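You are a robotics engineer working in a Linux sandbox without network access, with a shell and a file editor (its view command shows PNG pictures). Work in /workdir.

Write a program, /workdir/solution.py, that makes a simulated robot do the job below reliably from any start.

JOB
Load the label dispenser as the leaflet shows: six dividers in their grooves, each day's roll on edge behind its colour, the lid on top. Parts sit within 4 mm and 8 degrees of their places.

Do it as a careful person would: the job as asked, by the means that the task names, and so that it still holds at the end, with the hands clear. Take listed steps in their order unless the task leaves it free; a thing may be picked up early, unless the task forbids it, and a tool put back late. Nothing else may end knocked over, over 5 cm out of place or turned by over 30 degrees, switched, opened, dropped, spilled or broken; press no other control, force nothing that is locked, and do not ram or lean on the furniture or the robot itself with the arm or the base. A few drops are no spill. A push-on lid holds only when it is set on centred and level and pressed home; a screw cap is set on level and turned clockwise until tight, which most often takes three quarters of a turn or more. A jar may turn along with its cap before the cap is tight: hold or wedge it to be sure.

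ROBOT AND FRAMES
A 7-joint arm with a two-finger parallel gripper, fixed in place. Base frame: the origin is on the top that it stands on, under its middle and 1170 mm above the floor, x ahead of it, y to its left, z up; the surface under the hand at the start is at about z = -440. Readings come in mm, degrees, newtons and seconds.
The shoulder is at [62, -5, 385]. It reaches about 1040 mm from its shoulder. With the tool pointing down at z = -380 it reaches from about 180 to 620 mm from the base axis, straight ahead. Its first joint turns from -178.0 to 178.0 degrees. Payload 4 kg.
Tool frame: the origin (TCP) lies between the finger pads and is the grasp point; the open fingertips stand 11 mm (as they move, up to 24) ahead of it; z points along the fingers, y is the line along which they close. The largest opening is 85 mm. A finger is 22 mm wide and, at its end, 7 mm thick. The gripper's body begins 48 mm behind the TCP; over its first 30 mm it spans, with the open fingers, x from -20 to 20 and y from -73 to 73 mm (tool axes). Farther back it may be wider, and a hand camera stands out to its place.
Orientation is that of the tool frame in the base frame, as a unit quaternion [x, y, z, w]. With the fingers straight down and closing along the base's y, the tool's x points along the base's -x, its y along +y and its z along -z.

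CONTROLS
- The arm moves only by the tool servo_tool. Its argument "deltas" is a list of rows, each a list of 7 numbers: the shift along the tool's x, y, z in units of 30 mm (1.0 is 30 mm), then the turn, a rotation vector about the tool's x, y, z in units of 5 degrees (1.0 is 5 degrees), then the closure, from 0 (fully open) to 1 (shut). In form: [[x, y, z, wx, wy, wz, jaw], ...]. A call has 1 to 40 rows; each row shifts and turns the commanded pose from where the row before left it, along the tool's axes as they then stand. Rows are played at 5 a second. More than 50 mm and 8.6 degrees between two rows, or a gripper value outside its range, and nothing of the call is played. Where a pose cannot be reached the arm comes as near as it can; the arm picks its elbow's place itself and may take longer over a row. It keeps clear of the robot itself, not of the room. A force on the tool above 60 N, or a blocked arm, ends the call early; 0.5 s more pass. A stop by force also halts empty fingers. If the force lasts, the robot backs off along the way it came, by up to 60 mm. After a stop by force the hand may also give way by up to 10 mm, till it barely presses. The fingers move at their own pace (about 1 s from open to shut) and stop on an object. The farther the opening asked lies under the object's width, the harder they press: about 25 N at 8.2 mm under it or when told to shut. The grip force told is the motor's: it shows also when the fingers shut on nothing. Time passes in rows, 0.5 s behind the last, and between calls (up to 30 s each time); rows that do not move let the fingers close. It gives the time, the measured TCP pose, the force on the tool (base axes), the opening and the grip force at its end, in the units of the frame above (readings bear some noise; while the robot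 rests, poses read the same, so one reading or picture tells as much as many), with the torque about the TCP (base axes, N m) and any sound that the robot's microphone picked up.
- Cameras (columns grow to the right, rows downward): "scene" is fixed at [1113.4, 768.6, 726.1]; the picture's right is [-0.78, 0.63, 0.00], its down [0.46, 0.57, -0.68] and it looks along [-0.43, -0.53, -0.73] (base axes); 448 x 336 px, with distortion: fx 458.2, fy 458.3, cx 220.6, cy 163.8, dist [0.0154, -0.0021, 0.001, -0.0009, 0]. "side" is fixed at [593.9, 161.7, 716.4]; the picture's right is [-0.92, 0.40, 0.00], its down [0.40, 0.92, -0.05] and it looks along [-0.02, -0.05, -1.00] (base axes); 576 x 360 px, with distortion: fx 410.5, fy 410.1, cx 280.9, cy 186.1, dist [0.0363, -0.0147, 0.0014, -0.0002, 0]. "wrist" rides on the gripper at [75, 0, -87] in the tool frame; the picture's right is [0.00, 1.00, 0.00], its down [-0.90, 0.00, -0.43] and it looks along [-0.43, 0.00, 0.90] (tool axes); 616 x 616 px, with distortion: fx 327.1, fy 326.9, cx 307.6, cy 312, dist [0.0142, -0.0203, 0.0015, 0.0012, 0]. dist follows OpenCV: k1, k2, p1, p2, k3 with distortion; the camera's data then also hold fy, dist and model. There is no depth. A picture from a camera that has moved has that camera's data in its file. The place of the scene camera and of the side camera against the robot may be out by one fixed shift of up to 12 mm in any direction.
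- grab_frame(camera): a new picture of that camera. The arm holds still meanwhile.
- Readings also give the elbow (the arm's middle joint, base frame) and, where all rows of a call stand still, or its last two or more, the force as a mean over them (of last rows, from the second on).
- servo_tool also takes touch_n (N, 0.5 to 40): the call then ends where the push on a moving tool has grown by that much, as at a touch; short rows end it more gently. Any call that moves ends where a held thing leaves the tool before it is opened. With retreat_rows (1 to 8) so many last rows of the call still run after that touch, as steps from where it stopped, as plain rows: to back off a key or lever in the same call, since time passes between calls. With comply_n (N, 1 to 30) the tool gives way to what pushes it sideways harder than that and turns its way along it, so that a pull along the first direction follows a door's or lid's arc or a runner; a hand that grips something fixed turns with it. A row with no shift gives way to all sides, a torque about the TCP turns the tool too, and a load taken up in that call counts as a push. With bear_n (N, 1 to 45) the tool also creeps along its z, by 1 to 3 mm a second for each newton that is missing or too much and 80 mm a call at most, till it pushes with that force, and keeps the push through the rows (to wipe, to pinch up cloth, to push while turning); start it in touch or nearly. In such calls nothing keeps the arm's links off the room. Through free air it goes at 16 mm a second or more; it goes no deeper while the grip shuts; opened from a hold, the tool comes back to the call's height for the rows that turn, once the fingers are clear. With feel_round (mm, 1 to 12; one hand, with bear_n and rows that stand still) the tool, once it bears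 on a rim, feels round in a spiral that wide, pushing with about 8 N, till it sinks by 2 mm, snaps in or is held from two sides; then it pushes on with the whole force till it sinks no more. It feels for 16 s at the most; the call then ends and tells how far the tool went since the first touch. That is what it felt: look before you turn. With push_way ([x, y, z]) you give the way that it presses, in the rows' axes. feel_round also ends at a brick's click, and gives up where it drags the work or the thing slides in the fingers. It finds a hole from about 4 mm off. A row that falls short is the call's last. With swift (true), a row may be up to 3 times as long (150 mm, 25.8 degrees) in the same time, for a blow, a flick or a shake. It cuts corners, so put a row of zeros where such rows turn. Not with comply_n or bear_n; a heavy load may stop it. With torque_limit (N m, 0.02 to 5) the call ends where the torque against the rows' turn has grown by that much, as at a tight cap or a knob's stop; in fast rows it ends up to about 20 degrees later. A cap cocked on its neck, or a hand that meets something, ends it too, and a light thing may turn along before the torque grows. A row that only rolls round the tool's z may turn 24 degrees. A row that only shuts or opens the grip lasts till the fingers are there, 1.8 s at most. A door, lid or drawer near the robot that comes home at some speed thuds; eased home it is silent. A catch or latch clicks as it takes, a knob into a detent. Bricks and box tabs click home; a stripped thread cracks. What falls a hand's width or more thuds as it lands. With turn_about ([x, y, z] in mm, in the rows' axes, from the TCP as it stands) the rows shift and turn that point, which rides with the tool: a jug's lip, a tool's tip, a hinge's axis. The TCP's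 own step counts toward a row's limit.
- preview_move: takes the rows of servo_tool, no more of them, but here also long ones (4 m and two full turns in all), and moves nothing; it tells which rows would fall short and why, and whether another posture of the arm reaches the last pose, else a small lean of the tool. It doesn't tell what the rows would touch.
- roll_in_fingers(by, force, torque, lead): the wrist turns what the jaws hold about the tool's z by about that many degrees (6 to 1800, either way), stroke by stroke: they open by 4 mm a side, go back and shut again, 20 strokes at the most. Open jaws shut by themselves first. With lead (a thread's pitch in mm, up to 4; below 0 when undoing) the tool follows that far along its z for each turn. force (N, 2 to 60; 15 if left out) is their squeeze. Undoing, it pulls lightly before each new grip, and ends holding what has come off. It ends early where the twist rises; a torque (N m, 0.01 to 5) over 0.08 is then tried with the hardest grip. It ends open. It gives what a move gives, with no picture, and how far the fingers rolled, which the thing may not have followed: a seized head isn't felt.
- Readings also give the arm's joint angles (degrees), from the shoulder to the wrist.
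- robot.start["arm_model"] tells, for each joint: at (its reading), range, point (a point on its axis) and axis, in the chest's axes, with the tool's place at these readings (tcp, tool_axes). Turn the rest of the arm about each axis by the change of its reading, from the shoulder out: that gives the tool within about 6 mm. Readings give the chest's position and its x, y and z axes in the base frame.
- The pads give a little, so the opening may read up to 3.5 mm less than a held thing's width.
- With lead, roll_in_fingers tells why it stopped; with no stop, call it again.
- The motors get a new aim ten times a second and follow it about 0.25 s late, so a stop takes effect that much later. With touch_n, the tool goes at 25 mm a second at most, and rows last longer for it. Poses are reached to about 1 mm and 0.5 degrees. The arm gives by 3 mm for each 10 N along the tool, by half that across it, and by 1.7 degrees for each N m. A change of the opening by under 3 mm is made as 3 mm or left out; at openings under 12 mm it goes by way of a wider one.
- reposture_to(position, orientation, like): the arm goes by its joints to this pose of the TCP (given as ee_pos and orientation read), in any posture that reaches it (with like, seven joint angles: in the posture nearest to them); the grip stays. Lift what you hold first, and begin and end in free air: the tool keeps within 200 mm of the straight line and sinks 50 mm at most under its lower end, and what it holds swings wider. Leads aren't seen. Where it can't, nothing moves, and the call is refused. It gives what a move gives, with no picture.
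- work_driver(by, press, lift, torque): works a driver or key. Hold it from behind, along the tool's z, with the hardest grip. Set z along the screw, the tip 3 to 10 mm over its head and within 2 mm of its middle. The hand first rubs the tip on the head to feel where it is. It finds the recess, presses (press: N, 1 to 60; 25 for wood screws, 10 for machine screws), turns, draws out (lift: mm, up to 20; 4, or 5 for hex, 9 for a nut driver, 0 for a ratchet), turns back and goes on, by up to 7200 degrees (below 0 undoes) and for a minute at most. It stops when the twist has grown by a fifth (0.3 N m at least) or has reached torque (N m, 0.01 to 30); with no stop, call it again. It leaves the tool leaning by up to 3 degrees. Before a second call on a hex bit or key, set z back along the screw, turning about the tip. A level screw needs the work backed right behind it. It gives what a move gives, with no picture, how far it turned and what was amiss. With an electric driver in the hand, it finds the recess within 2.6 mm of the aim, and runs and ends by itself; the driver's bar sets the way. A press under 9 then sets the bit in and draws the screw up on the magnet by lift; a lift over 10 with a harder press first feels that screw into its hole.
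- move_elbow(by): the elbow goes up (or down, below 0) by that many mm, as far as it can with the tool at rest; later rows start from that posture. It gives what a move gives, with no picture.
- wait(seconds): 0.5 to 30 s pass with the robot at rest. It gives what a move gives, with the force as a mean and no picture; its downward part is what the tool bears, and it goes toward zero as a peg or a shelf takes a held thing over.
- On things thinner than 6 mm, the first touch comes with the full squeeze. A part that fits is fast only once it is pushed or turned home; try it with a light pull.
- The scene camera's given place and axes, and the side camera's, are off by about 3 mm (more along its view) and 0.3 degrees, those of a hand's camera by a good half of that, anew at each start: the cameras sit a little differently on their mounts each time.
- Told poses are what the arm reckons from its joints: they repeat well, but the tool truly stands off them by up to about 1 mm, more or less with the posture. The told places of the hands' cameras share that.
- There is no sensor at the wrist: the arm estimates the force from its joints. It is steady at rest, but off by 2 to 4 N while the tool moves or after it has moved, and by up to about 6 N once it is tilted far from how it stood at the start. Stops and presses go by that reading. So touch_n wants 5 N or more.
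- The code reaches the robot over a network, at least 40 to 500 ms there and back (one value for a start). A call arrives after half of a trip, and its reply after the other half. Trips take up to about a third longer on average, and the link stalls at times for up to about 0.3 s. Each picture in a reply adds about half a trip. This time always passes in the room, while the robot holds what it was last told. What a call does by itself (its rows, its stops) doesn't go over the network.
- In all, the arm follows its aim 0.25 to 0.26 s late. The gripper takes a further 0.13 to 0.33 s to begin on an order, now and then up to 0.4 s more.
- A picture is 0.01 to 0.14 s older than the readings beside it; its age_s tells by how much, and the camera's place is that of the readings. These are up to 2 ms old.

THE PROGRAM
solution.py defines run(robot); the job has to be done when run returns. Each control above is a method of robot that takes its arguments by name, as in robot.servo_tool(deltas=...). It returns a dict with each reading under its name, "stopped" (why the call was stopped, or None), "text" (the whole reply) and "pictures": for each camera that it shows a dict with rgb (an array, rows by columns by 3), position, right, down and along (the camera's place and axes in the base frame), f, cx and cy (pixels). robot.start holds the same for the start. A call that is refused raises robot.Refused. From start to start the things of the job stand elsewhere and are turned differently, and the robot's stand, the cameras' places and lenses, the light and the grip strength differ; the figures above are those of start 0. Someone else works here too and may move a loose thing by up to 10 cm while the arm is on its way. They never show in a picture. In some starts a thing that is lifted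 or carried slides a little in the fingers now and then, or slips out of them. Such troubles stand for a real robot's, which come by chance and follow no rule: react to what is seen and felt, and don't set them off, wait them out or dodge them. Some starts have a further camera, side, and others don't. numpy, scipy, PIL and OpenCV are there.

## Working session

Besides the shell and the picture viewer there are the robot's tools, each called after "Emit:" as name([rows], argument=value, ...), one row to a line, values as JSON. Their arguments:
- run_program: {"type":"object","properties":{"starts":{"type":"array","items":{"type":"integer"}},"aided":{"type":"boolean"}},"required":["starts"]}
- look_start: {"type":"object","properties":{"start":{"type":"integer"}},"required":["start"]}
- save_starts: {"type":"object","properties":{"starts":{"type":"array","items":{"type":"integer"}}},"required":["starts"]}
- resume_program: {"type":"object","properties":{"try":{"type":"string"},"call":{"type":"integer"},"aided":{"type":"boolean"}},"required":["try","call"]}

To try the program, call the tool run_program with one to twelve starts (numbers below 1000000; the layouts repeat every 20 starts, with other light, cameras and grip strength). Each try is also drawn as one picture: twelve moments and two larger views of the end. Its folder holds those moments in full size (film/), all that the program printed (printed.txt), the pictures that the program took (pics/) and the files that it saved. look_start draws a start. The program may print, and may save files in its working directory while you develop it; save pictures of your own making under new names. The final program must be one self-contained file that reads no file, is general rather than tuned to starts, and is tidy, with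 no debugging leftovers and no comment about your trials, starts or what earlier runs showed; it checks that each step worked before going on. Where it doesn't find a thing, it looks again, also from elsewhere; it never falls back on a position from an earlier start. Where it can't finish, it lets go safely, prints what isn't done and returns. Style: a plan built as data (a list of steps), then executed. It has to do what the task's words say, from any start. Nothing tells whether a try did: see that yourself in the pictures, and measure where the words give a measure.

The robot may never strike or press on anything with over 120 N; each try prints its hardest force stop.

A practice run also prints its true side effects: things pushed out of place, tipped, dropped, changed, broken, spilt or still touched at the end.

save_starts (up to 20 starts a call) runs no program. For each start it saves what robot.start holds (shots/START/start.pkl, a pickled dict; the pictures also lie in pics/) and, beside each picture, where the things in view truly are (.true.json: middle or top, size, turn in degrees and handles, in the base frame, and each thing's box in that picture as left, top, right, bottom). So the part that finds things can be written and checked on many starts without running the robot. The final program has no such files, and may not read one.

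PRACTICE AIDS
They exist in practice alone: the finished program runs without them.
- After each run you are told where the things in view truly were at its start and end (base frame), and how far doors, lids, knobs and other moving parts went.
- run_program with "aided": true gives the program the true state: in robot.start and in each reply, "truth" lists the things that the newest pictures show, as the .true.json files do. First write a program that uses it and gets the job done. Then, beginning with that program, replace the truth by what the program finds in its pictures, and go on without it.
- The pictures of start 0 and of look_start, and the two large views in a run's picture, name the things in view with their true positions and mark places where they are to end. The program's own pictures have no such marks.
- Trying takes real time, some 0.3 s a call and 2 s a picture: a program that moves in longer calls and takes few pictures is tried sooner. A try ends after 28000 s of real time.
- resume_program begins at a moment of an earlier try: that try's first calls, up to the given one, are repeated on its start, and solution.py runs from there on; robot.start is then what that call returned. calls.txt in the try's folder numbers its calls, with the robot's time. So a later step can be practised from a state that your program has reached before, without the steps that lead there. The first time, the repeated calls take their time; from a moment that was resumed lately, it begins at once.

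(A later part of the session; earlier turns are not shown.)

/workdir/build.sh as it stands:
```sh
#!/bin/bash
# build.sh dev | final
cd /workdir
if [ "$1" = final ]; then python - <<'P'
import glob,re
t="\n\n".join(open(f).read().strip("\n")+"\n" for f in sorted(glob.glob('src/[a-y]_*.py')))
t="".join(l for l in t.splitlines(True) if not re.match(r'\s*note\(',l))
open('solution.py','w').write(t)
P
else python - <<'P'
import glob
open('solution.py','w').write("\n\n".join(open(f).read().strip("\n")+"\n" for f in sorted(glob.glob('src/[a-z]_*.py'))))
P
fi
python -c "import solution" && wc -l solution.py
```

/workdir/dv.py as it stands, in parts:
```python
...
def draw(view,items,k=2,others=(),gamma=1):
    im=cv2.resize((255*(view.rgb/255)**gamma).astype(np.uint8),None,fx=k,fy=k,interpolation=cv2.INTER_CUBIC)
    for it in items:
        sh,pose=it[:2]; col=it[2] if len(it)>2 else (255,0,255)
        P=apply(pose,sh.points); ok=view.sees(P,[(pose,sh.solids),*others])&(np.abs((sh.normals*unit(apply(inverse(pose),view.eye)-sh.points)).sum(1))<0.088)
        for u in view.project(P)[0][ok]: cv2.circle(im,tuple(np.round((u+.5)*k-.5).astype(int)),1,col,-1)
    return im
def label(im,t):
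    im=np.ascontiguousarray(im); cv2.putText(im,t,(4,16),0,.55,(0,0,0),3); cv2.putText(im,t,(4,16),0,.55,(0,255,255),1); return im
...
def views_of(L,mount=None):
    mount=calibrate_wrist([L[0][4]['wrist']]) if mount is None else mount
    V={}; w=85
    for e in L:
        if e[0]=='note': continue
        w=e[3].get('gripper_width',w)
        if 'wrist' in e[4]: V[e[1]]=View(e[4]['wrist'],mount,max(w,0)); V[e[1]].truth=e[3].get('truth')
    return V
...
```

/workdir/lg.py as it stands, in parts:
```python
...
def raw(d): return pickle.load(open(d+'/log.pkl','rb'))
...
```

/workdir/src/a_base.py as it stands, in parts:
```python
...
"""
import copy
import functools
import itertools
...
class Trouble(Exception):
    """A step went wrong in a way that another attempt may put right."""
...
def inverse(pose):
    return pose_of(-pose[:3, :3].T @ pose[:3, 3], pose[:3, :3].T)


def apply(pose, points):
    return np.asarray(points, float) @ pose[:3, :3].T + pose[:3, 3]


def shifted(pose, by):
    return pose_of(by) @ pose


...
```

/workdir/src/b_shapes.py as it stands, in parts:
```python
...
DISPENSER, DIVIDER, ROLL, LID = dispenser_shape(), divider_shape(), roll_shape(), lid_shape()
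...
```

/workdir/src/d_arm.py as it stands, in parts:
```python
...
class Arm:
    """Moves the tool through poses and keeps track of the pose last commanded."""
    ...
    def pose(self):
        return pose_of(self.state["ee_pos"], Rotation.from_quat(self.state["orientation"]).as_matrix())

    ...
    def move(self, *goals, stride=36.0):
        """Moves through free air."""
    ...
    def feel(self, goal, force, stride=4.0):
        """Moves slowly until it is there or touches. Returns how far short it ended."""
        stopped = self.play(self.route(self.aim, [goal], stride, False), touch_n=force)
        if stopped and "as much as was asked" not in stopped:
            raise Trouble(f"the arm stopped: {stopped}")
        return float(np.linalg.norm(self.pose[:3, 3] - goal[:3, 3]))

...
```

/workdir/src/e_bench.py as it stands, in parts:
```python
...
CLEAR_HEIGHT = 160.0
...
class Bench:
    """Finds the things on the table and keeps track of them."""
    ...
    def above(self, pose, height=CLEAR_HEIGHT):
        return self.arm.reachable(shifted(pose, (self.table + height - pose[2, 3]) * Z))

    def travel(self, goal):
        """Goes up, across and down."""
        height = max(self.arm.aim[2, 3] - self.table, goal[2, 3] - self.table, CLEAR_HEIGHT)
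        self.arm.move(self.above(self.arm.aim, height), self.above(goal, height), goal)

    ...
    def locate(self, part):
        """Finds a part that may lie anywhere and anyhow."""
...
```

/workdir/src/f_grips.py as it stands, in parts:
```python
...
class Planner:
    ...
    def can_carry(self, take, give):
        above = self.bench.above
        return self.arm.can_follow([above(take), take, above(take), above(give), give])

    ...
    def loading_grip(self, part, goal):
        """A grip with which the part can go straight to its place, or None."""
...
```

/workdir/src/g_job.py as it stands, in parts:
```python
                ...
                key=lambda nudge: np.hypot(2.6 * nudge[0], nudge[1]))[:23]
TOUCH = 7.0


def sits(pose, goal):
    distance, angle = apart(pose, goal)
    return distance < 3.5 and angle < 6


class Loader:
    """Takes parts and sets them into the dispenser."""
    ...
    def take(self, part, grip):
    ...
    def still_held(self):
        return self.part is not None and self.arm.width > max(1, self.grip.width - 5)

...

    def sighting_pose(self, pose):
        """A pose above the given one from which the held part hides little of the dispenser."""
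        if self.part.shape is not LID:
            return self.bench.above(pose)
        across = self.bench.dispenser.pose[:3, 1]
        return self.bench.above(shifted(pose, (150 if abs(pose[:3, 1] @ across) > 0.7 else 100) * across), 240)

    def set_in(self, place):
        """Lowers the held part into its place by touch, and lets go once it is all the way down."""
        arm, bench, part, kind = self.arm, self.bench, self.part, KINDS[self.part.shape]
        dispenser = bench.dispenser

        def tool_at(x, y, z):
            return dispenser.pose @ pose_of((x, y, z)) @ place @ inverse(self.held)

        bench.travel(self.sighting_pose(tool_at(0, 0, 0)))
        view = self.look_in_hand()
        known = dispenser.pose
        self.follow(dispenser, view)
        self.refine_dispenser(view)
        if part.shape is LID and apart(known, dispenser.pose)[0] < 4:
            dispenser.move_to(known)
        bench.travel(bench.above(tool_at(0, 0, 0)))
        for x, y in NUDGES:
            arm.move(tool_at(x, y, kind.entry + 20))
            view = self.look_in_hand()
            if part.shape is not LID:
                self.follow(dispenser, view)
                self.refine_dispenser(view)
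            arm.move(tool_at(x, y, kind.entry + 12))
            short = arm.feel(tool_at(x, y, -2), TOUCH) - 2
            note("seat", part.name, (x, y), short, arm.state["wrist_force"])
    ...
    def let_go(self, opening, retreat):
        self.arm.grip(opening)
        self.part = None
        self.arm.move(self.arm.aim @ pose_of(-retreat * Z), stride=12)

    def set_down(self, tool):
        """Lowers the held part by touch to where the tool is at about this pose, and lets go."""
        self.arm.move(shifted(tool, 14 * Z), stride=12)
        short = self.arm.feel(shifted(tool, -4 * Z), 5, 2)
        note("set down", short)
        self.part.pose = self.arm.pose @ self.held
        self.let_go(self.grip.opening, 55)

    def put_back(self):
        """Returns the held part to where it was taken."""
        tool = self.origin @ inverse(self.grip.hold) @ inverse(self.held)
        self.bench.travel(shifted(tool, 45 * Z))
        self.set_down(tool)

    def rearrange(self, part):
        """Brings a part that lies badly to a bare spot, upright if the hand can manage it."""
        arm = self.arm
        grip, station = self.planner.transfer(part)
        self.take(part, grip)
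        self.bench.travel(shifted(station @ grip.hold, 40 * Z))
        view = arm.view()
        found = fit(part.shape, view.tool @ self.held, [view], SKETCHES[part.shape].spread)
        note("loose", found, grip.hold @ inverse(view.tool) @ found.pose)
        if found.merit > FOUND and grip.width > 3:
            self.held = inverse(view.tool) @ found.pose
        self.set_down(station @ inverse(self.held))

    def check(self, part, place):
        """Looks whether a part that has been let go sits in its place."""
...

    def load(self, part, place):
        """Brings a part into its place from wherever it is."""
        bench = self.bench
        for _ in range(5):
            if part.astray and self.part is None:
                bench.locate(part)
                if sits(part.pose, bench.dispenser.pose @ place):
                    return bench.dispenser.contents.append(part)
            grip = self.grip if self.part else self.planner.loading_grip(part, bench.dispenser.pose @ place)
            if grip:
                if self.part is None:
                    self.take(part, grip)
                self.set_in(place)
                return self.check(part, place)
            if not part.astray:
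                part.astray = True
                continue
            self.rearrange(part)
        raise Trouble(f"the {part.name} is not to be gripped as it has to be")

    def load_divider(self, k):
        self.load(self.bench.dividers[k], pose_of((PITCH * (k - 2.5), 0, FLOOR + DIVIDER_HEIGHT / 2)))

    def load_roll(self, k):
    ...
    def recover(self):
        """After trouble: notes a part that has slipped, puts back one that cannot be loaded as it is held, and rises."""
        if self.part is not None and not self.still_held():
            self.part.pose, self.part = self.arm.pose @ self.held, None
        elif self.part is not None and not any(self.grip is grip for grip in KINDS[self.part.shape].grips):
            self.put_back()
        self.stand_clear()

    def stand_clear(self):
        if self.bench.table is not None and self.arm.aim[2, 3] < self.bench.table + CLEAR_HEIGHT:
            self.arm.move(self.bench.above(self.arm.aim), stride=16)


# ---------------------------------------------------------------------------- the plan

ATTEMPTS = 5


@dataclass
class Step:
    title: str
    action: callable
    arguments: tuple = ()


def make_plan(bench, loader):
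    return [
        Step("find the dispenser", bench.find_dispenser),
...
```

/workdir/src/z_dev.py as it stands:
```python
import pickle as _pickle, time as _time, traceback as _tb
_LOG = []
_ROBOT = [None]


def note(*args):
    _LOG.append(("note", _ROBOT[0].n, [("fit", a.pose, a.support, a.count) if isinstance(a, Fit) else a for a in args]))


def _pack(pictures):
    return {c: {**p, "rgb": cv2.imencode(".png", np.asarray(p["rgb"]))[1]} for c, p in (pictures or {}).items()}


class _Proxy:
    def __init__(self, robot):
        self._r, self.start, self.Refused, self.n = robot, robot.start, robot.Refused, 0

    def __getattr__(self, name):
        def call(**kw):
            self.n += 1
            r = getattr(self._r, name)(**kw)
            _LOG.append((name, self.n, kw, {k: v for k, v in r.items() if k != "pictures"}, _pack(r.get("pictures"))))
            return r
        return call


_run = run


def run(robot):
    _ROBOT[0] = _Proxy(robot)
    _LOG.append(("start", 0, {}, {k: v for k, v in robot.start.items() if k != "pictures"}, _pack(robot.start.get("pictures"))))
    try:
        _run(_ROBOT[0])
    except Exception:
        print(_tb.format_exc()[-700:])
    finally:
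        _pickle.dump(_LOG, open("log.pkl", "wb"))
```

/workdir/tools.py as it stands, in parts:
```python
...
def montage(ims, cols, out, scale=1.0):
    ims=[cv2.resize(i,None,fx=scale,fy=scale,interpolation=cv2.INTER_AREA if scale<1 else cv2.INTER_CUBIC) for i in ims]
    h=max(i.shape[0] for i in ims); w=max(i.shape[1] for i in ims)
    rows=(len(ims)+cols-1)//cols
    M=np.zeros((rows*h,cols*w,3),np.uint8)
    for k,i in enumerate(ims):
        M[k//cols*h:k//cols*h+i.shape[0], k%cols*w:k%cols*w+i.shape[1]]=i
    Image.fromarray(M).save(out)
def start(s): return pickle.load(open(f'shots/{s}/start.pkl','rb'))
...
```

View /workdir/start0/pics/000_scene.png

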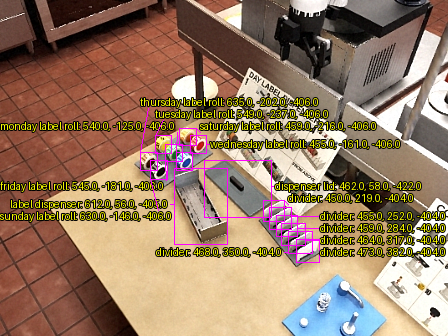

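```bash
cd /workdir && cat sub.py && python - <<'P'
import re
def sub(f,a,b):
    t=open(f).read(); assert t.count(a)==1,(f,a,t.count(a)); open(f,'w').write(t.replace(a,b))
sub('src/e_bench.py','''    def travel(self, goal):
        """Goes up, across and down."""
        height = max(self.arm.aim[2, 3] - self.table, goal[2, 3] - self.table, CLEAR_HEIGHT)
''','''    def travel(self, goal, least=CLEAR_HEIGHT):
        """Goes up, across and down."""
        height = max(self.arm.aim[2, 3] - self.table, goal[2, 3] - self.table, least)
''')
g='src/g_job.py'
sub(g,'TOUCH = 7.0\n','TOUCH, CARRY_HEIGHT = 7.0, 96.0\n')
sub(g,'''    def sighting_pose(self, pose):
        """A pose above the given one from which the held part hides little of the dispenser."""
        if self.part.shape is not LID:
            return self.bench.above(pose)
''','''    def carry_height(self, *poses):
        """How high the tool has to be, turned as in these poses, for the held part to pass over everything."""
        return CARRY_HEIGHT + max(pose[2, 3] - apply(pose @ self.held, self.part.shape.points)[:, 2].min() for pose in poses)

    def carry(self, goal):
        self.bench.travel(goal, self.carry_height(self.arm.aim, goal))

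    def sighting_pose(self, pose):
        """A pose above the given one from which the held part hides little of the dispenser."""
        if self.part.shape is not LID:
            return self.bench.above(pose, self.carry_height(pose))
''')
sub(g,'''        bench.travel(self.sighting_pose(tool_at(0, 0, 0)))
''','''        self.carry(self.sighting_pose(tool_at(0, 0, 0)))
''')
sub(g,'''        bench.travel(bench.above(tool_at(0, 0, 0)))
''','''        self.carry(bench.above(tool_at(0, 0, 0), self.carry_height(tool_at(0, 0, 0))))
''')
sub(g,'''        self.bench.travel(shifted(tool, 45 * Z))
''','''        self.carry(shifted(tool, 45 * Z))
''')
sub(g,'''        self.bench.travel(shifted(station @ grip.hold, 40 * Z))
''','''        self.carry(shifted(station @ grip.hold, 40 * Z))
''')
sub(g,'''        short = self.arm.feel(shifted(tool, -4 * Z), 5, 2)
        note("set down", short)
''','''        self.arm.feel(shifted(tool, -4 * Z), 5, 2)
        note("set down", inverse(tool) @ self.arm.pose)
''')
t=open(g).read()
i=t.index('    def load(self, part, place):'); j=t.index('    def load_divider')
t=t[:i]+'''    def load(self, part, place):
        """Brings a part into its place from wherever it is."""
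        bench, planner = self.bench, self.planner
        if self.part is not None and not planner.can_carry(self.arm.aim, bench.dispenser.pose @ place @ inverse(self.held)):
            self.put_back()
        for _ in range(MOST_REGRIPS):
            if self.part is not None:
                self.set_in(place)
                return self.check(part, place)
            if part.astray:
                bench.locate(part)
                if sits(part.pose, bench.dispenser.pose @ place):
                    return bench.dispenser.contents.append(part)
            grip = planner.loading_grip(part, bench.dispenser.pose @ place)
            if grip:
                self.take(part, grip)
            elif part.astray:
                self.rearrange(part)
            else:
                part.astray = True
        raise Trouble(f"the {part.name} is not to be gripped as it has to be")

'''+t[j:]
t=t.replace('TOUCH, CARRY_HEIGHT = 7.0, 96.0\n','TOUCH, CARRY_HEIGHT, MOST_REGRIPS = 7.0, 96.0, 6\n')
i=t.index('    def stand_clear(self):')
t=t[:i]+'''    def stand_clear(self):
        if self.bench.table is not None and self.arm.aim[2, 3] < self.bench.table + CLEAR_HEIGHT:
            self.arm.move(self.bench.above(self.arm.aim), stride=16)

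    def withdraw(self):
        """Gives up: returns what is held, or else lowers it where it is, and takes the hand clear."""
        def lower():
            self.arm.feel(self.bench.above(self.arm.aim, 20), TOUCH)
            self.let_go(self.grip.opening, 55)

        for way in (self.put_back, lower):
            with contextlib.suppress(Trouble, self.arm.robot.Refused):
                if self.still_held():
                    way()
        with contextlib.suppress(Trouble, self.arm.robot.Refused):
            self.stand_clear()


'''+t[t.index('# ---------------------------------------------------------------------------- the plan'):]
i=t.index('def run(robot):')
t=t[:i]+'''def execute(step, loader, robot):
    """Tries a step until it has worked. Returns whether it has."""
    for attempt in range(ATTEMPTS):
        note("step", step.title)
        try:
            if attempt:
                loader.recover()
            step.action(*step.arguments)
            return True
        except (Trouble, robot.Refused) as trouble:
            print(f"Trying to {step.title}: {trouble}")
            note("TROUBLE", str(trouble))
    return False


def run(robot):
    arm = Arm(robot)
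    bench = Bench(arm)
    loader = Loader(arm, bench)
    plan = make_plan(bench, loader)
    for number, step in enumerate(plan):
        if not execute(step, loader, robot):
            loader.withdraw()
            print("Not done: " + "; ".join(left.title for left in plan[number:]) + ".")
            return
    print("The dispenser is loaded and its lid is on.")
'''
t=t.replace("ATTEMPTS = 5","ATTEMPTS = 7")
open(g,'w').write(t)
sub('src/a_base.py','import copy\n','import contextlib\nimport copy\n')
sub('src/z_dev.py','''            self.n += 1
            r = getattr(self._r, name)(**kw)
''','''            self.n += 1
            dropped = name == "servo_tool" and _maybe_drop(kw)
            r = getattr(self._r, name)(**kw)
            if dropped:
                r = {**r, "stopped": "test drop"}
''')
sub('src/z_dev.py','''class _Proxy:''','''_DROPS = 0
_TEST = {}
_init = Loader.__init__


def _loader_init(self, arm, bench):
    _init(self, arm, bench)
    rnd = np.random.default_rng(int(np.asarray(arm.robot.start["pictures"]["wrist"]["rgb"]).sum()))
    _TEST.update(loader=self, rnd=rnd, victims=set(rnd.choice(14, _DROPS, replace=False)))


Loader.__init__ = _loader_init


def _maybe_drop(kw):
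    loader, rnd = _TEST["loader"], _TEST["rnd"]
    rows, bench = kw["deltas"], loader.bench
    if loader.part is None or len(kw) > 1 or len(rows) < 9:
        return False
    index = (bench.dividers + bench.rolls + [bench.lid]).index(loader.part)
    if index not in _TEST["victims"]:
        return False
    _TEST["victims"].remove(index)
    k = int(rnd.integers(0, min(len(rows), 33) - 2))
    jaw = 1 - (loader.grip.width + 7) / 85
    kw["deltas"] = rows[:k] + [row[:6] + [jaw] for row in rows[k:k + 3]] + [[0] * 6 + [jaw]] * 2 + [[0] * 6 + [1]] * 2
    note("DROP", loader.part.name, k, len(rows))
    return True


class _Proxy:''')
P
./build.sh dev
```

```text
def sub(f,*pairs):
    s=open(f).read()
    for a,b in pairs:
        assert s.count(a)==1,(f,a,s.count(a))
        s=s.replace(a,b)
    open(f,'w').write(s)
1827 solution.py
```

Emit:
run_program(starts=[31,32,23,0])

```text
start 31: the program ran to its end; ended at 586 s after 196 calls; force stops 0; side effects: none; picture: runs/012_start31/film.png
truly, at the start (base frame, mm): label dispenser middle [253.0, -215.0, 35.0], turned -96.0 degrees; divider middle [154.0, -363.0, 36.0], turned -87.0 degrees; divider middle [156.0, -396.0, 36.0], turned -87.0 degrees; divider middle [158.0, -429.0, 36.0], turned -87.0 degrees; divider middle [159.0, -462.0, 36.0], turned -87.0 degrees; divider middle [161.0, -495.0, 36.0], turned -87.0 degrees; divider middle [163.0, -528.0, 36.0], turned -87.0 degrees; monday label roll middle [307.0, -29.0, 34.0], turned 179.0 degrees; tuesday label roll middle [309.0, 83.0, 34.0], turned 179.0 degrees; wednesday label roll middle [396.0, -2.0, 34.0], turned 179.0 degrees; thursday label roll middle [221.0, 56.0, 34.0], turned 179.0 degrees; friday label roll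 middle [308.0, 27.0, 34.0], turned 179.0 degrees; saturday label roll middle [397.0, 54.0, 34.0], turned 179.0 degrees; sunday label roll middle [220.0, 0.0, 34.0], turned 179.0 degrees; dispenser lid middle [395.0, -289.0, 18.0], turned -88.0 degrees; leaflet middle [558.0, -210.0, 133.0], turned -90.0 degrees
truly, at the end (base frame, mm): label dispenser middle [253.0, -215.0, 35.0], turned -96.0 degrees; divider middle [262.0, -135.0, 35.0], turned -96.0 degrees; divider middle [257.0, -167.0, 35.0], turned -96.0 degrees; divider middle [208.0, -394.0, 12.0], turned -175.0 degrees; divider middle [159.0, -462.0, 36.0], turned -87.0 degrees; divider middle [161.0, -495.0, 36.0], turned -87.0 degrees; divider middle [163.0, -528.0, 36.0], turned -87.0 degrees; monday label roll middle [307.0, -29.0, 34.0], turned 179.0 degrees; tuesday label roll middle [309.0, 83.0, 34.0], turned 179.0 degrees; wednesday label roll middle [396.0, -2.0, 34.0], turned 179.0 degrees; thursday label roll middle [221.0, 56.0, 34.0], turned 179.0 degrees; friday label roll middle [308.0, 27.0, 34.0], turned 179.0 degrees; saturday label roll middle [397.0, 54.0, 34.0], turned 179.0 degrees; sunday label roll middle [220.0, 0.0, 34.0], turned 179.0 degrees; dispenser lid middle [395.0, -289.0, 18.0], turned -88.0 degrees; divider holder middle [159.0, -445.0, 9.0], turned -87.0 degrees
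Trying to stand divider 3 in its groove: the arm stopped: stopped in row 9: the held thing left the tool; the commanded pose is now the measured one
Trying to stand divider 3 in its groove: the arm stopped: out of reach
Trying to stand divider 3 in its groove: the arm stopped: out of reach
Trying to stand divider 3 in its groove: the arm stopped: out of reach
Trying to stand divider 3 in its groove: the arm stopped: out of reach
Trying to stand divider 3 in its groove: the arm stopped: out of reach
Trying to stand divider 3 in its groove: the arm stopped: out of reach
Not done: stand divider 3 in its groove; stand divider 4 in its groove; stand divider 5 in its groove; stand divider 6 in its groove; stand the Monday roll in its bay; stand the Tuesday roll in its bay; stand the Wednesday roll in its bay; stand the Thursday roll in its bay; stand the Friday roll in its bay; stand the Saturday roll in its bay; stand the Sunday roll in its bay; put the lid on; take the hand clear.

start 32: the program ran to its end; ended at 604 s after 325 calls; force stops 0; side effects: none; picture: runs/012_start32/film.png
truly, at the start (base frame, mm): label dispenser middle [259.0, -194.0, 35.0], turned -89.0 degrees; divider middle [188.0, -388.0, 36.0], turned -90.0 degrees; divider middle [188.0, -421.0, 36.0], turned -90.0 degrees; divider middle [188.0, -454.0, 36.0], turned -90.0 degrees; divider middle [188.0, -487.0, 36.0], turned -90.0 degrees; divider middle [188.0, -520.0, 36.0], turned -90.0 degrees; divider middle [188.0, -553.0, 36.0], turned -90.0 degrees; monday label roll middle [265.0, -7.0, 34.0], turned 178.0 degrees; tuesday label roll middle [269.0, 105.0, 34.0], turned 178.0 degrees; wednesday label roll middle [354.0, 18.0, 34.0], turned 178.0 degrees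; thursday label roll middle [180.0, 80.0, 34.0], turned 178.0 degrees; friday label roll middle [267.0, 49.0, 34.0], turned 178.0 degrees; saturday label roll middle [356.0, 74.0, 34.0], turned 178.0 degrees; sunday label roll middle [178.0, 24.0, 34.0], turned 178.0 degrees; dispenser lid middle [371.0, -270.0, 18.0], turned -90.0 degrees; leaflet middle [557.0, -194.0, 133.0], turned -87.0 degrees
truly, at the end (base frame, mm): label dispenser middle [263.0, -192.0, 35.0], turned -89.0 degrees; divider middle [261.0, -112.0, 35.0], turned -89.0 degrees; divider middle [262.0, -144.0, 35.0], turned -89.0 degrees; divider middle [262.0, -176.0, 35.0], turned -88.0 degrees; divider middle [263.0, -208.0, 35.0], turned -88.0 degrees; divider middle [263.0, -241.0, 35.0], turned -89.0 degrees; divider middle [264.0, -272.0, 35.0], turned -89.0 degrees; monday label roll middle [260.0, -97.0, 33.0], turned -179.0 degrees; tuesday label roll middle [261.0, -128.0, 33.0], turned 1.0 degrees; wednesday label roll middle [262.0, -160.0, 32.0], turned -179.0 degrees; thursday label roll middle [263.0, -192.0, 33.0], turned -179.0 degrees; friday label roll middle [264.0, -224.0, 33.0], turned -179.0 degrees; saturday label roll middle [264.0, -257.0, 33.0], turned 1.0 degrees; sunday label roll middle [265.0, -289.0, 33.0], turned 1.0 degrees; dispenser lid middle [262.0, -192.0, 78.0], turned -89.0 degrees; leaflet middle [557.0, -194.0, 133.0], turned -87.0 degrees
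The dispenser is loaded and its lid is on.

start 23: the program ran to its end; ended at 593 s after 303 calls; force stops 0; side effects: none; picture: runs/012_start23/film.png
truly, at the start (base frame, mm): label dispenser middle [599.0, 49.0, -405.0], turned 109.0 degrees; divider middle [533.0, 225.0, -404.0], turned 115.0 degrees; divider middle [518.0, 255.0, -404.0], turned 115.0 degrees; divider middle [504.0, 285.0, -404.0], turned 115.0 degrees; divider middle [490.0, 314.0, -404.0], turned 115.0 degrees; divider middle [476.0, 344.0, -404.0], turned 115.0 degrees; divider middle [462.0, 374.0, -404.0], turned 115.0 degrees; monday label roll middle [559.0, -134.0, -406.0], turned -1.0 degrees; tuesday label roll middle [557.0, -246.0, -406.0], turned -1.0 degrees; wednesday label roll middle [470.0, -161.0, -406.0], turned -1.0 degrees; thursday label roll middle [645.0, -219.0, -406.0], turned -1.0 degrees; friday label roll middle [558.0, -190.0, -406.0], turned -1.0 degrees; saturday label roll middle [469.0, -217.0, -406.0], turned -1.0 degrees; sunday label roll middle [646.0, -163.0, -406.0], turned -1.0 degrees; dispenser lid middle [461.0, 60.0, -422.0], turned 90.0 degrees
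truly, at the end (base frame, mm): label dispenser middle [596.0, 49.0, -405.0], turned 110.0 degrees; divider middle [624.0, -26.0, -405.0], turned 110.0 degrees; divider middle [613.0, 4.0, -405.0], turned 110.0 degrees; divider middle [601.0, 34.0, -405.0], turned 110.0 degrees; divider middle [591.0, 64.0, -405.0], turned 110.0 degrees; divider middle [580.0, 94.0, -405.0], turned 110.0 degrees; divider middle [569.0, 124.0, -405.0], turned 110.0 degrees; monday label roll middle [630.0, -42.0, -407.0], turned 20.0 degrees; tuesday label roll middle [618.0, -12.0, -407.0], turned -160.0 degrees; wednesday label roll middle [607.0, 19.0, -407.0], turned 20.0 degrees; thursday label roll middle [596.0, 48.0, -407.0], turned 20.0 degrees; friday label roll middle [585.0, 78.0, -407.0], turned 20.0 degrees; saturday label roll middle [574.0, 108.0, -408.0], turned 20.0 degrees; sunday label roll middle [564.0, 137.0, -407.0], turned 20.0 degrees; dispenser lid middle [597.0, 49.0, -362.0], turned 110.0 degrees; leaflet middle [296.0, 80.0, -307.0], turned 91.0 degrees
The dispenser is loaded and its lid is on.

start 0: the program ran to its end; ended at 525 s after 205 calls; force stops 2, the hardest at 70 N; side effects: none; picture: runs/012_start0/film.png
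truly, at the start (base frame, mm): label dispenser middle [612.0, 56.0, -405.0], turned 75.0 degrees; divider middle [450.0, 219.0, -404.0], turned 82.0 degrees; divider middle [455.0, 252.0, -404.0], turned 82.0 degrees; divider middle [459.0, 284.0, -404.0], turned 82.0 degrees; divider middle [464.0, 317.0, -404.0], turned 82.0 degrees; divider middle [468.0, 350.0, -404.0], turned 82.0 degrees; divider middle [473.0, 382.0, -404.0], turned 82.0 degrees; monday label roll middle [540.0, -125.0, -406.0], turned 5.0 degrees; tuesday label roll middle [549.0, -237.0, -406.0], turned 5.0 degrees; wednesday label roll middle [455.0, -161.0, -406.0], turned 5.0 degrees; thursday label roll middle [635.0, -202.0, -406.0], turned 5.0 degrees; friday label roll middle [545.0, -181.0, -406.0], turned 5.0 degrees; saturday label roll middle [459.0, -216.0, -406.0], turned 5.0 degrees; sunday label roll middle [630.0, -146.0, -406.0], turned 5.0 degrees; dispenser lid middle [462.0, 58.0, -422.0], turned 89.0 degrees
truly, at the end (base frame, mm): label dispenser middle [612.0, 56.0, -405.0], turned 75.0 degrees; divider middle [590.0, -21.0, -405.0], turned 75.0 degrees; divider middle [600.0, 10.0, -405.0], turned 75.0 degrees; divider middle [608.0, 41.0, -405.0], turned 75.0 degrees; divider middle [616.0, 72.0, -405.0], turned 75.0 degrees; divider middle [698.0, 196.0, -438.0], turned -102.0 degrees; divider middle [472.0, 384.0, -404.0], turned 82.0 degrees; monday label roll middle [540.0, -125.0, -406.0], turned 5.0 degrees; tuesday label roll middle [549.0, -237.0, -406.0], turned 5.0 degrees; wednesday label roll middle [455.0, -161.0, -406.0], turned 5.0 degrees; thursday label roll middle [635.0, -202.0, -406.0], turned 5.0 degrees; friday label roll middle [545.0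, -181.0, -406.0], turned 5.0 degrees; saturday label roll middle [459.0, -216.0, -406.0], turned 5.0 degrees; sunday label roll middle [630.0, -146.0, -406.0], turned 5.0 degrees; dispenser lid middle [462.0, 58.0, -422.0], turned 89.0 degrees; leaflet middle [271.0, 27.0, -307.0], turned 88.0 degrees
Trying to stand divider 5 in its groove: the arm stopped: stopped in row 10: the held thing left the tool; the commanded pose is now the measured one
Trying to stand divider 5 in its groove: the fingers missed the divider
Trying to stand divider 5 in its groove: the fingers missed the divider
Trying to stand divider 5 in its groove: the fingers missed the divider
Trying to stand divider 5 in its groove: the hand cannot get at the divider
Trying to stand divider 5 in its groove: the arm stopped: stopped in row 11: the force on the tool passed its limit at 70 N (the readings are from after the stop); the commanded pose is now the measured one
Trying to stand divider 5 in its groove: the arm stopped: stopped in row 11: the force on the tool passed its limit at 69 N (the readings are from after the stop); the commanded pose is now the measured one
Not done: stand divider 5 in its groove; stand divider 6 in its groove; stand the Monday roll in its bay; stand the Tuesday roll in its bay; stand the Wednesday roll in its bay; stand the Thursday roll in its bay; stand the Friday roll in its bay; stand the Saturday roll in its bay; stand the Sunday roll in its bay; put the lid on; take the hand clear.
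```

```bash
cd /workdir && python lg.py 012/31 55 130 step,sighting,located,forget,transfer,TROUBLE,down,gripped,ground,loose,set\ down | cut -c1-260; echo; python lg.py 012/0 85 300 step,sighting,located,forget,transfer,TROUBLE,down,gripped,ground,loose,set\ down | cut -c1-260; cat dv.py
```

```text
75 step stand divider 3 in its groove
82 down 0.71
83 gripped 2.90
85 >> stopped in row 9: the held thing left the tool; the commanded pose is now the measured one []
85 TROUBLE the arm stopped: stopped in row 9: the held thing left the tool; the commanded pose is now the measured one
85 step stand divider 3 in its groove
94 sighting divider <0.83 n640 [208.1, -392.9, 10.6, -175.4]> [208.1, -392.8, 10.6, 57.1, 82.4, -77.2]
94 located divider [208.1, -392.8, 10.6, 57.1, 82.4, -77.2] [[dispenser [252.9, -213.6, -0.7, -0.0, -0.0, -96.0]] [tray [307.9, 27.9, -0.3, -0.0, -0.0, -90.8]] [Thursday roll [220.4, 57.2, 33.2, -0.0, -0.0, -90.8]] [Sunday roll [219.5, 1.2, 33.2, -0.0, -0.0, -
102 transfer divider 97.72 16 75.00 [212.3, -390.0, 26.3, -116.9, 115.6, 47.8] [72.9, -273.6, 29.3, -0.0, -0.0, -165.0] [88.6, -269.4, 26.8, 15.7, -119.2, 9.1]
103 PREVIEW would fall short: row 12, 13, 14 (row 12: joint 3, 7 at its end (1 is at the shoulder); short by 7.0 mm and 4.0 degrees; another posture of the arm reaches the last pose)
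103 transfer divider 103.37 16 75.00 [212.3, -390.0, 26.3, -116.9, 115.6, 47.8] [102.9, -303.6, 29.3, -0.0, -0.0, -135.0] [114.4, -292.1, 26.8, 46.7, -112.7, 27.0]
104 PREVIEW would fall short: row 11, 12, 13 (row 11: joint 3, 7 at its end (1 is at the shoulder); short by 19.0 mm and 12.0 degrees; another posture of the arm reaches the last pose)
104 transfer divider 111.51 16 75.00 [212.3, -390.0, 26.3, -116.9, 115.6, 47.8] [372.9, -123.6, 29.3, 0.0, 0.0, 90.0] [372.9, -139.8, 26.8, -90.7, -90.7, -52.4]
106 >> None ['out of reach, approached as far as the arm can: row 8 (row 8: joint 6 at its end (1 is at the shoulder); short by 6.0 mm and 2.0 degrees)']
106 TROUBLE the arm stopped: out of reach
106 step stand divider 3 in its groove
114 sighting divider <0.91 n651 [208.2, -392.5, 11.0, 179.3]> [208.2, -392.6, 11.0, 58.5, 83.0, -76.2]
114 located divider [208.2, -392.6, 11.0, 58.5, 83.0, -76.2] [[dispenser [253.1, -213.5, -0.4, -0.0, -0.0, -95.9]] [tray [308.2, 28.4, -0.2, -0.0, -0.0, -90.9]] [Thursday roll [220.6, 57.8, 33.3, -0.0, -0.0, -90.9]] [Sunday roll [219.7, 1.8, 33.3, -0.0, -0.0, 
122 transfer divider 158.04 19 75.00 [212.7, -394.7, 26.7, -96.2, -93.5, -25.8] [133.1, -273.5, 29.6, 0.0, 0.0, 45.0] [121.6, -285.0, 31.7, -52.4, 126.5, 21.7]
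124 >> None ['out of reach, approached as far as the arm can: row 15 (row 15: joint 6 at its end (1 is at the shoulder); short by 8.0 mm and 7.0 degrees)']
124 TROUBLE the arm stopped: out of reach
124 step stand divider 3 in its groove

85 down 1.18
86 gripped 2.60
98 step stand divider 5 in its groove
105 down 0.90
106 gripped 2.60
108 >> stopped in row 10: the held thing left the tool; the commanded pose is now the measured one []
108 TROUBLE the arm stopped: stopped in row 10: the held thing left the tool; the commanded pose is now the measured one
108 step stand divider 5 in its groove
117 sighting divider <0.46 n585 [513.6, 291.2, -404.1, -7.7]> [513.6, 291.2, -404.1, -7.2, 15.6, -6.5]
117 located divider [513.6, 291.2, -404.1, -7.2, 15.6, -6.5] [[dispenser [611.3, 56.4, -439.9, 0.0, 0.0, 74.7]] [tray [544.9, -180.2, -440.3, 0.0, 0.0, 95.0]] [Thursday roll [635.0, -200.5, -406.8, 0.0, 0.0, 95.0]] [Sunday roll [630.2, -144.7, -406.8, 0.0, 0.0
125 transfer divider 37.08 97 75.00 [516.7, 293.9, -378.7, 174.1, -8.7, 4.0] [551.3, 206.4, -409.9, 0.0, 0.0, 0.0] [548.0, 206.4, -384.2, 178.5, 0.0, 23.5]
128 down 1.74
129 gripped 0.00
131 TROUBLE the fingers missed the divider
131 step stand divider 5 in its groove
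140 sighting divider <0.61 n488 [466.6, 284.4, -435.5, -126.6]> [466.6, 284.4, -435.5, -64.7, 76.3, 63.4]
140 located divider [466.6, 284.4, -435.5, -78.1, -66.2, -72.1] [[dispenser [611.3, 56.5, -439.8, 0.0, 0.0, 74.8]] [tray [544.9, -180.5, -440.6, 0.0, 0.0, 95.0]] [Thursday roll [635.0, -200.7, -407.1, 0.0, 0.0, 95.0]] [Sunday roll [630.1, -144.9, -407.1, 0.0, 
148 transfer divider 169.76 16 75.00 [468.0, 292.1, -420.9, -128.7, -111.9, -11.8] [311.3, 416.5, -438.3, 100.8, -41.8, 100.8] [316.3, 411.6, -423.4, 159.8, -66.2, 21.0]
151 down 0.46
152 ground [0.9, 0.9, 1.0, -0.1, -0.2, -0.1] 3.91
154 gripped 70.00
156 TROUBLE the fingers missed the divider
156 step stand divider 5 in its groove
165 sighting divider <0.43 n608 [376.7, 235.8, -410.0, -173.7]> [376.7, 235.8, -410.0, -7.5, 163.0, -9.2]
165 located divider [376.7, 235.8, -410.0, 171.6, 7.9, 25.0] [[dispenser [611.1, 56.3, -440.0, 0.0, 0.0, 74.8]] [tray [544.8, -180.6, -440.7, 0.0, 0.0, 95.1]] [Thursday roll [635.0, -200.7, -407.2, 0.0, 0.0, 95.1]] [Sunday roll [630.0, -144.9, -407.2, 0.0, 0.0
173 transfer divider 270.41 164 75.00 [376.7, 237.2, -399.0, 172.8, 6.6, 2.4] [551.1, 206.3, -410.0, 142.8, -109.6, -0.0] [552.0, 203.2, -399.3, -134.8, 103.5, 17.8]
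176 down 2.31
177 gripped 0.00
179 TROUBLE the fingers missed the divider
179 step stand divider 5 in its groove
188 sighting divider <0.49 n656 [362.4, 190.6, -405.8, 178.5]> [362.4, 190.6, -405.8, 2.5, 163.0, -2.3]
188 located divider [362.4, 190.6, -405.8, 176.4, -2.7, 26.2] [[dispenser [611.2, 57.4, -439.8, 0.0, 0.0, 74.9]] [tray [545.1, -179.3, -440.9, 0.0, 0.0, 95.1]] [Thursday roll [635.3, -199.3, -407.4, 0.0, 0.0, 95.1]] [Sunday roll [630.3, -143.5, -407.4, 0.0, 0.
196 transfer divider 183.32 159 75.00 [373.0, 190.3, -400.3, 173.8, -3.5, -43.5] [341.2, 297.4, -438.3, -46.7, -80.9, -46.7] [342.3, 295.6, -426.6, -69.2, -119.8, -28.6]
197 PREVIEW would fall short: row 15 (row 15: joint 2 at its end (1 is at the shoulder); short by 41.0 mm and 0.0 degrees; no clear posture reaches the last pose from here; it does with the tool turned by [-5.0, 
197 transfer divider 257.36 159 75.00 [372.2, 189.8, -416.0, 175.0, -3.2, -41.7] [311.2, 297.4, -438.3, -46.7, -80.9, -46.7] [304.8, 308.6, -431.6, -69.2, -119.8, -28.6]
198 PREVIEW would fall short: row 17 (row 17: joint 2 at its end (1 is at the shoulder); short by 36.0 mm and 0.0 degrees; no clear posture reaches the last pose from here; it does with the tool turned by [-13.0,
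198 transfer divider 303.80 159 75.00 [372.2, 189.8, -416.0, 175.0, -3.2, -41.7] [281.2, 297.4, -438.3, -46.7, -80.9, -46.7] [274.8, 308.6, -431.6, -69.2, -119.8, -28.6]
199 PREVIEW would fall short: row 17 (row 17: joint 2, 7 at its end (1 is at the shoulder); short by 38.0 mm and 0.0 degrees; no clear posture reaches the last pose from here; it does with the tool turned by [-13
199 TROUBLE the hand cannot get at the divider
199 step stand divider 5 in its groove
202 >> stopped in row 11: the force on the tool passed its limit at 70 N (the readings are from after the stop); the commanded pose is now the measured one []
202 TROUBLE the arm stopped: stopped in row 11: the force on the tool passed its limit at 70 N (the readings are from after the stop); the commanded pose is now the measured one
202 step stand divider 5 in its groove
205 >> stopped in row 11: the force on the tool passed its limit at 69 N (the readings are from after the stop); the commanded pose is now the measured one []
205 TROUBLE the arm stopped: stopped in row 11: the force on the tool passed its limit at 69 N (the readings are from after the stop); the commanded pose is now the measured one
import glob,pickle,json,numpy as np,cv2
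from PIL import Image
from tools import montage,start,truth,crop
for f in sorted(glob.glob('src/[a-y]_*.py')): exec(compile(open(f).read(),f,'exec'))
def draw(view,items,k=2,others=(),gamma=1):
    im=cv2.resize((255*(view.rgb/255)**gamma).astype(np.uint8),None,fx=k,fy=k,interpolation=cv2.INTER_CUBIC)
    for it in items:
        sh,pose=it[:2]; col=it[2] if len(it)>2 else (255,0,255)
        P=apply(pose,sh.points); ok=view.sees(P,[(pose,sh.solids),*others])&(np.abs((sh.normals*unit(apply(inverse(pose),view.eye)-sh.points)).sum(1))<0.088)
        for u in view.project(P)[0][ok]: cv2.circle(im,tuple(np.round((u+.5)*k-.5).astype(int)),1,col,-1)
    return im
def label(im,t):
    im=np.ascontiguousarray(im); cv2.putText(im,t,(4,16),0,.55,(0,0,0),3); cv2.putText(im,t,(4,16),0,.55,(0,255,255),1); return im
def p6(T): return np.r_[T[:3,3],turn_of(T)].round(2)
np.set_printoptions(suppress=True,linewidth=200)
def load(run):
    d=run if '/' in str(run) else sorted(glob.glob(f'runs/{int(run):03d}_*'))[0]
    L=pickle.load(open(d+'/log.pkl','rb')); out=[]
    for e in L:
        if e[0]!='note':
            for p in e[4].values():
                if p['rgb'].ndim<3 or p['rgb'].shape[-1]==1: p['rgb']=cv2.imdecode(p['rgb'],1)
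        out.append(e)
    return out
def views_of(L,mount=None):
    mount=calibrate_wrist([L[0][4]['wrist']]) if mount is None else mount
    V={}; w=85
    for e in L:
        if e[0]=='note': continue
        w=e[3].get('gripper_width',w)
        if 'wrist' in e[4]: V[e[1]]=View(e[4]['wrist'],mount,max(w,0)); V[e[1]].truth=e[3].get('truth')
    return V
def notes(L,n): return [e[2] for e in L if e[0]=='note' and e[1]==n]
_N=[]
def note(*a): _N.append(a)
```

View /workdir/runs/012_start31/film.png

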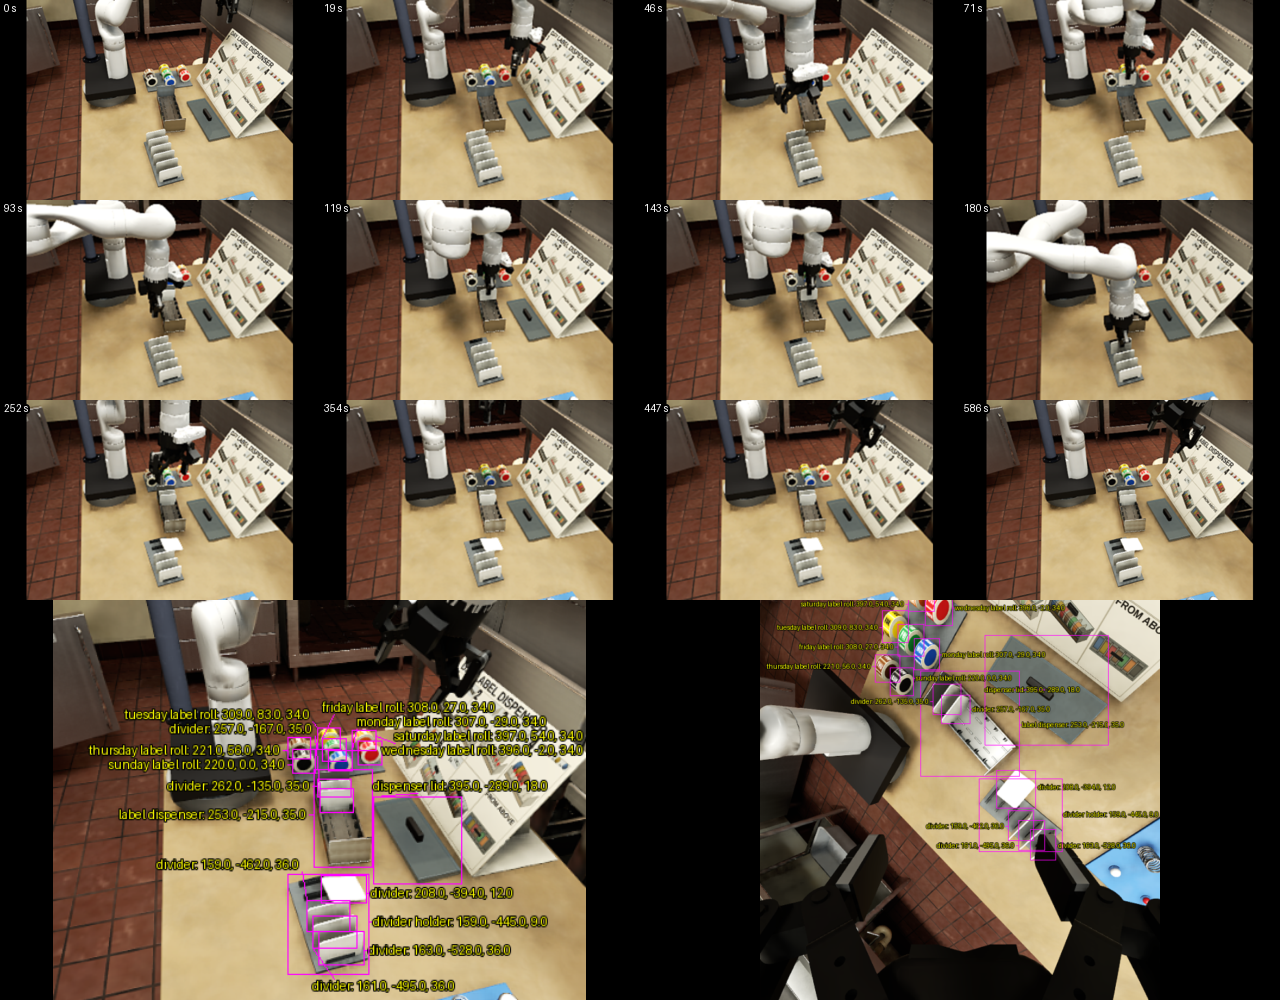

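```bash
cd /workdir && cat > show.py <<'P'
from dv import *
import sys
d=glob.glob('runs/'+sys.argv[1].replace('/','_start'))[0]
L=load(d); V=views_of(L)
lo,hi=int(sys.argv[2]),int(sys.argv[3]); cols=int(sys.argv[4]) if len(sys.argv)>4 else 4; sc=float(sys.argv[5]) if len(sys.argv)>5 else .5
ims=[]
for n,v in V.items():
    if lo<=n<=hi:
        nxt=[e[2] for e in L if e[0]=='note' and e[2][0]=='located' and n<=e[1]<=n+6]
        items=[]
        if nxt:
            nm=nxt[0][1]; items=[(DIVIDER if nm=='divider' else LID if nm=='lid' else ROLL,nxt[0][2])]
        ims.append(label(draw(v,items,1),str(n)))
montage(ims,cols,'v/a.png',sc)
P
python show.py 012/0 109 140 4 0.55; python - <<'P'
from lg import *
for e in raw('runs/012_start0'):
    if e[0]=='servo_tool' and 199<=e[1]<=205: print(e[1],len(e[2]['deltas']),e[3]['text'][:900].replace('\n',' | '))
P
```

```text
200 22 time_s: 514.7 | ee_pos: [349.1, 182.8, -128.8] | orientation: [0.961, 0.276, -0.001, 0.002] | wrist_force: [-2.9, 0.8, 0.3] | moment: [0.08, -0.37, 0.05] | gripper_width: 85.1 | finger_force: 0.0 | joint angles: [18.3, 78.4, -17.2, 115.7, -52.8, -21.5, 61.1] | elbow: [453.0, 124.0, 472.0] | joints allow a turn about the tool's z of: [290.0, -290.0] | chest position: [0.1, -0.1, 384.7] | chest axes: [[1.0, 0.0, 0.0], [0.0, 1.0, 0.0], [0.0, 0.0, 1.0]]
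202 13 time_s: 518.4 | ee_pos: [239.1, 250.6, -169.9] | orientation: [0.889, 0.456, -0.026, -0.039] | wrist_force: [-1.0, 1.3, 1.6] | moment: [-0.05, -0.09, -0.08] | gripper_width: 85.1 | finger_force: 0.8 | joint angles: [28.1, 88.3, -23.2, 115.7, -43.3, -27.6, 64.3] | elbow: [434.0, 192.7, 400.0] | joints allow a turn about the tool's z of: [290.0, -280.0] | chest position: [0.1, -0.1, 384.7] | chest axes: [[1.0, 0.0, 0.0], [0.0, 1.0, 0.0], [0.0, 0.0, 1.0]] | stops so far: 1, the hardest at 70 N | stopped in row 11: the force on the tool passed its limit at 70 N (the readings are from after the stop); the commanded pose is now the measured one
203 11 time_s: 521.4 | ee_pos: [349.0, 183.1, -126.2] | orientation: [0.961, 0.278, 0.006, 0.005] | wrist_force: [0.4, 0.3, 0.5] | moment: [0.03, 0.04, -0.15] | gripper_width: 85.1 | finger_force: 0.1 | joint angles: [17.8, 78.4, -18.3, 116.5, -52.4, -23.7, 60.8] | elbow: [453.9, 121.0, 471.0] | joints allow a turn about the tool's z of: [290.0, -290.0] | chest position: [0.1, -0.1, 384.7] | chest axes: [[1.0, 0.0, 0.0], [0.0, 1.0, 0.0], [0.0, 0.0, 1.0]] | stops so far: 1, the hardest at 70 N
205 13 time_s: 524.8 | ee_pos: [239.8, 251.0, -168.9] | orientation: [0.888, 0.457, -0.021, -0.037] | wrist_force: [-0.4, 0.4, 0.3] | moment: [-0.01, -0.21, -0.1] | gripper_width: 85.1 | finger_force: 0.1 | joint angles: [28.6, 88.2, -23.0, 116.2, -42.2, -28.4, 62.8] | elbow: [432.0, 196.2, 400.9] | joints allow a turn about the tool's z of: [290.0, -280.0] | chest position: [0.1, -0.1, 384.7] | chest axes: [[1.0, 0.0, 0.0], [0.0, 1.0, 0.0], [0.0, 0.0, 1.0]] | stops so far: 2, the hardest at 70 N | stopped in row 11: the force on the tool passed its limit at 69 N (the readings are from after the stop); the commanded pose is now the measured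 one
```

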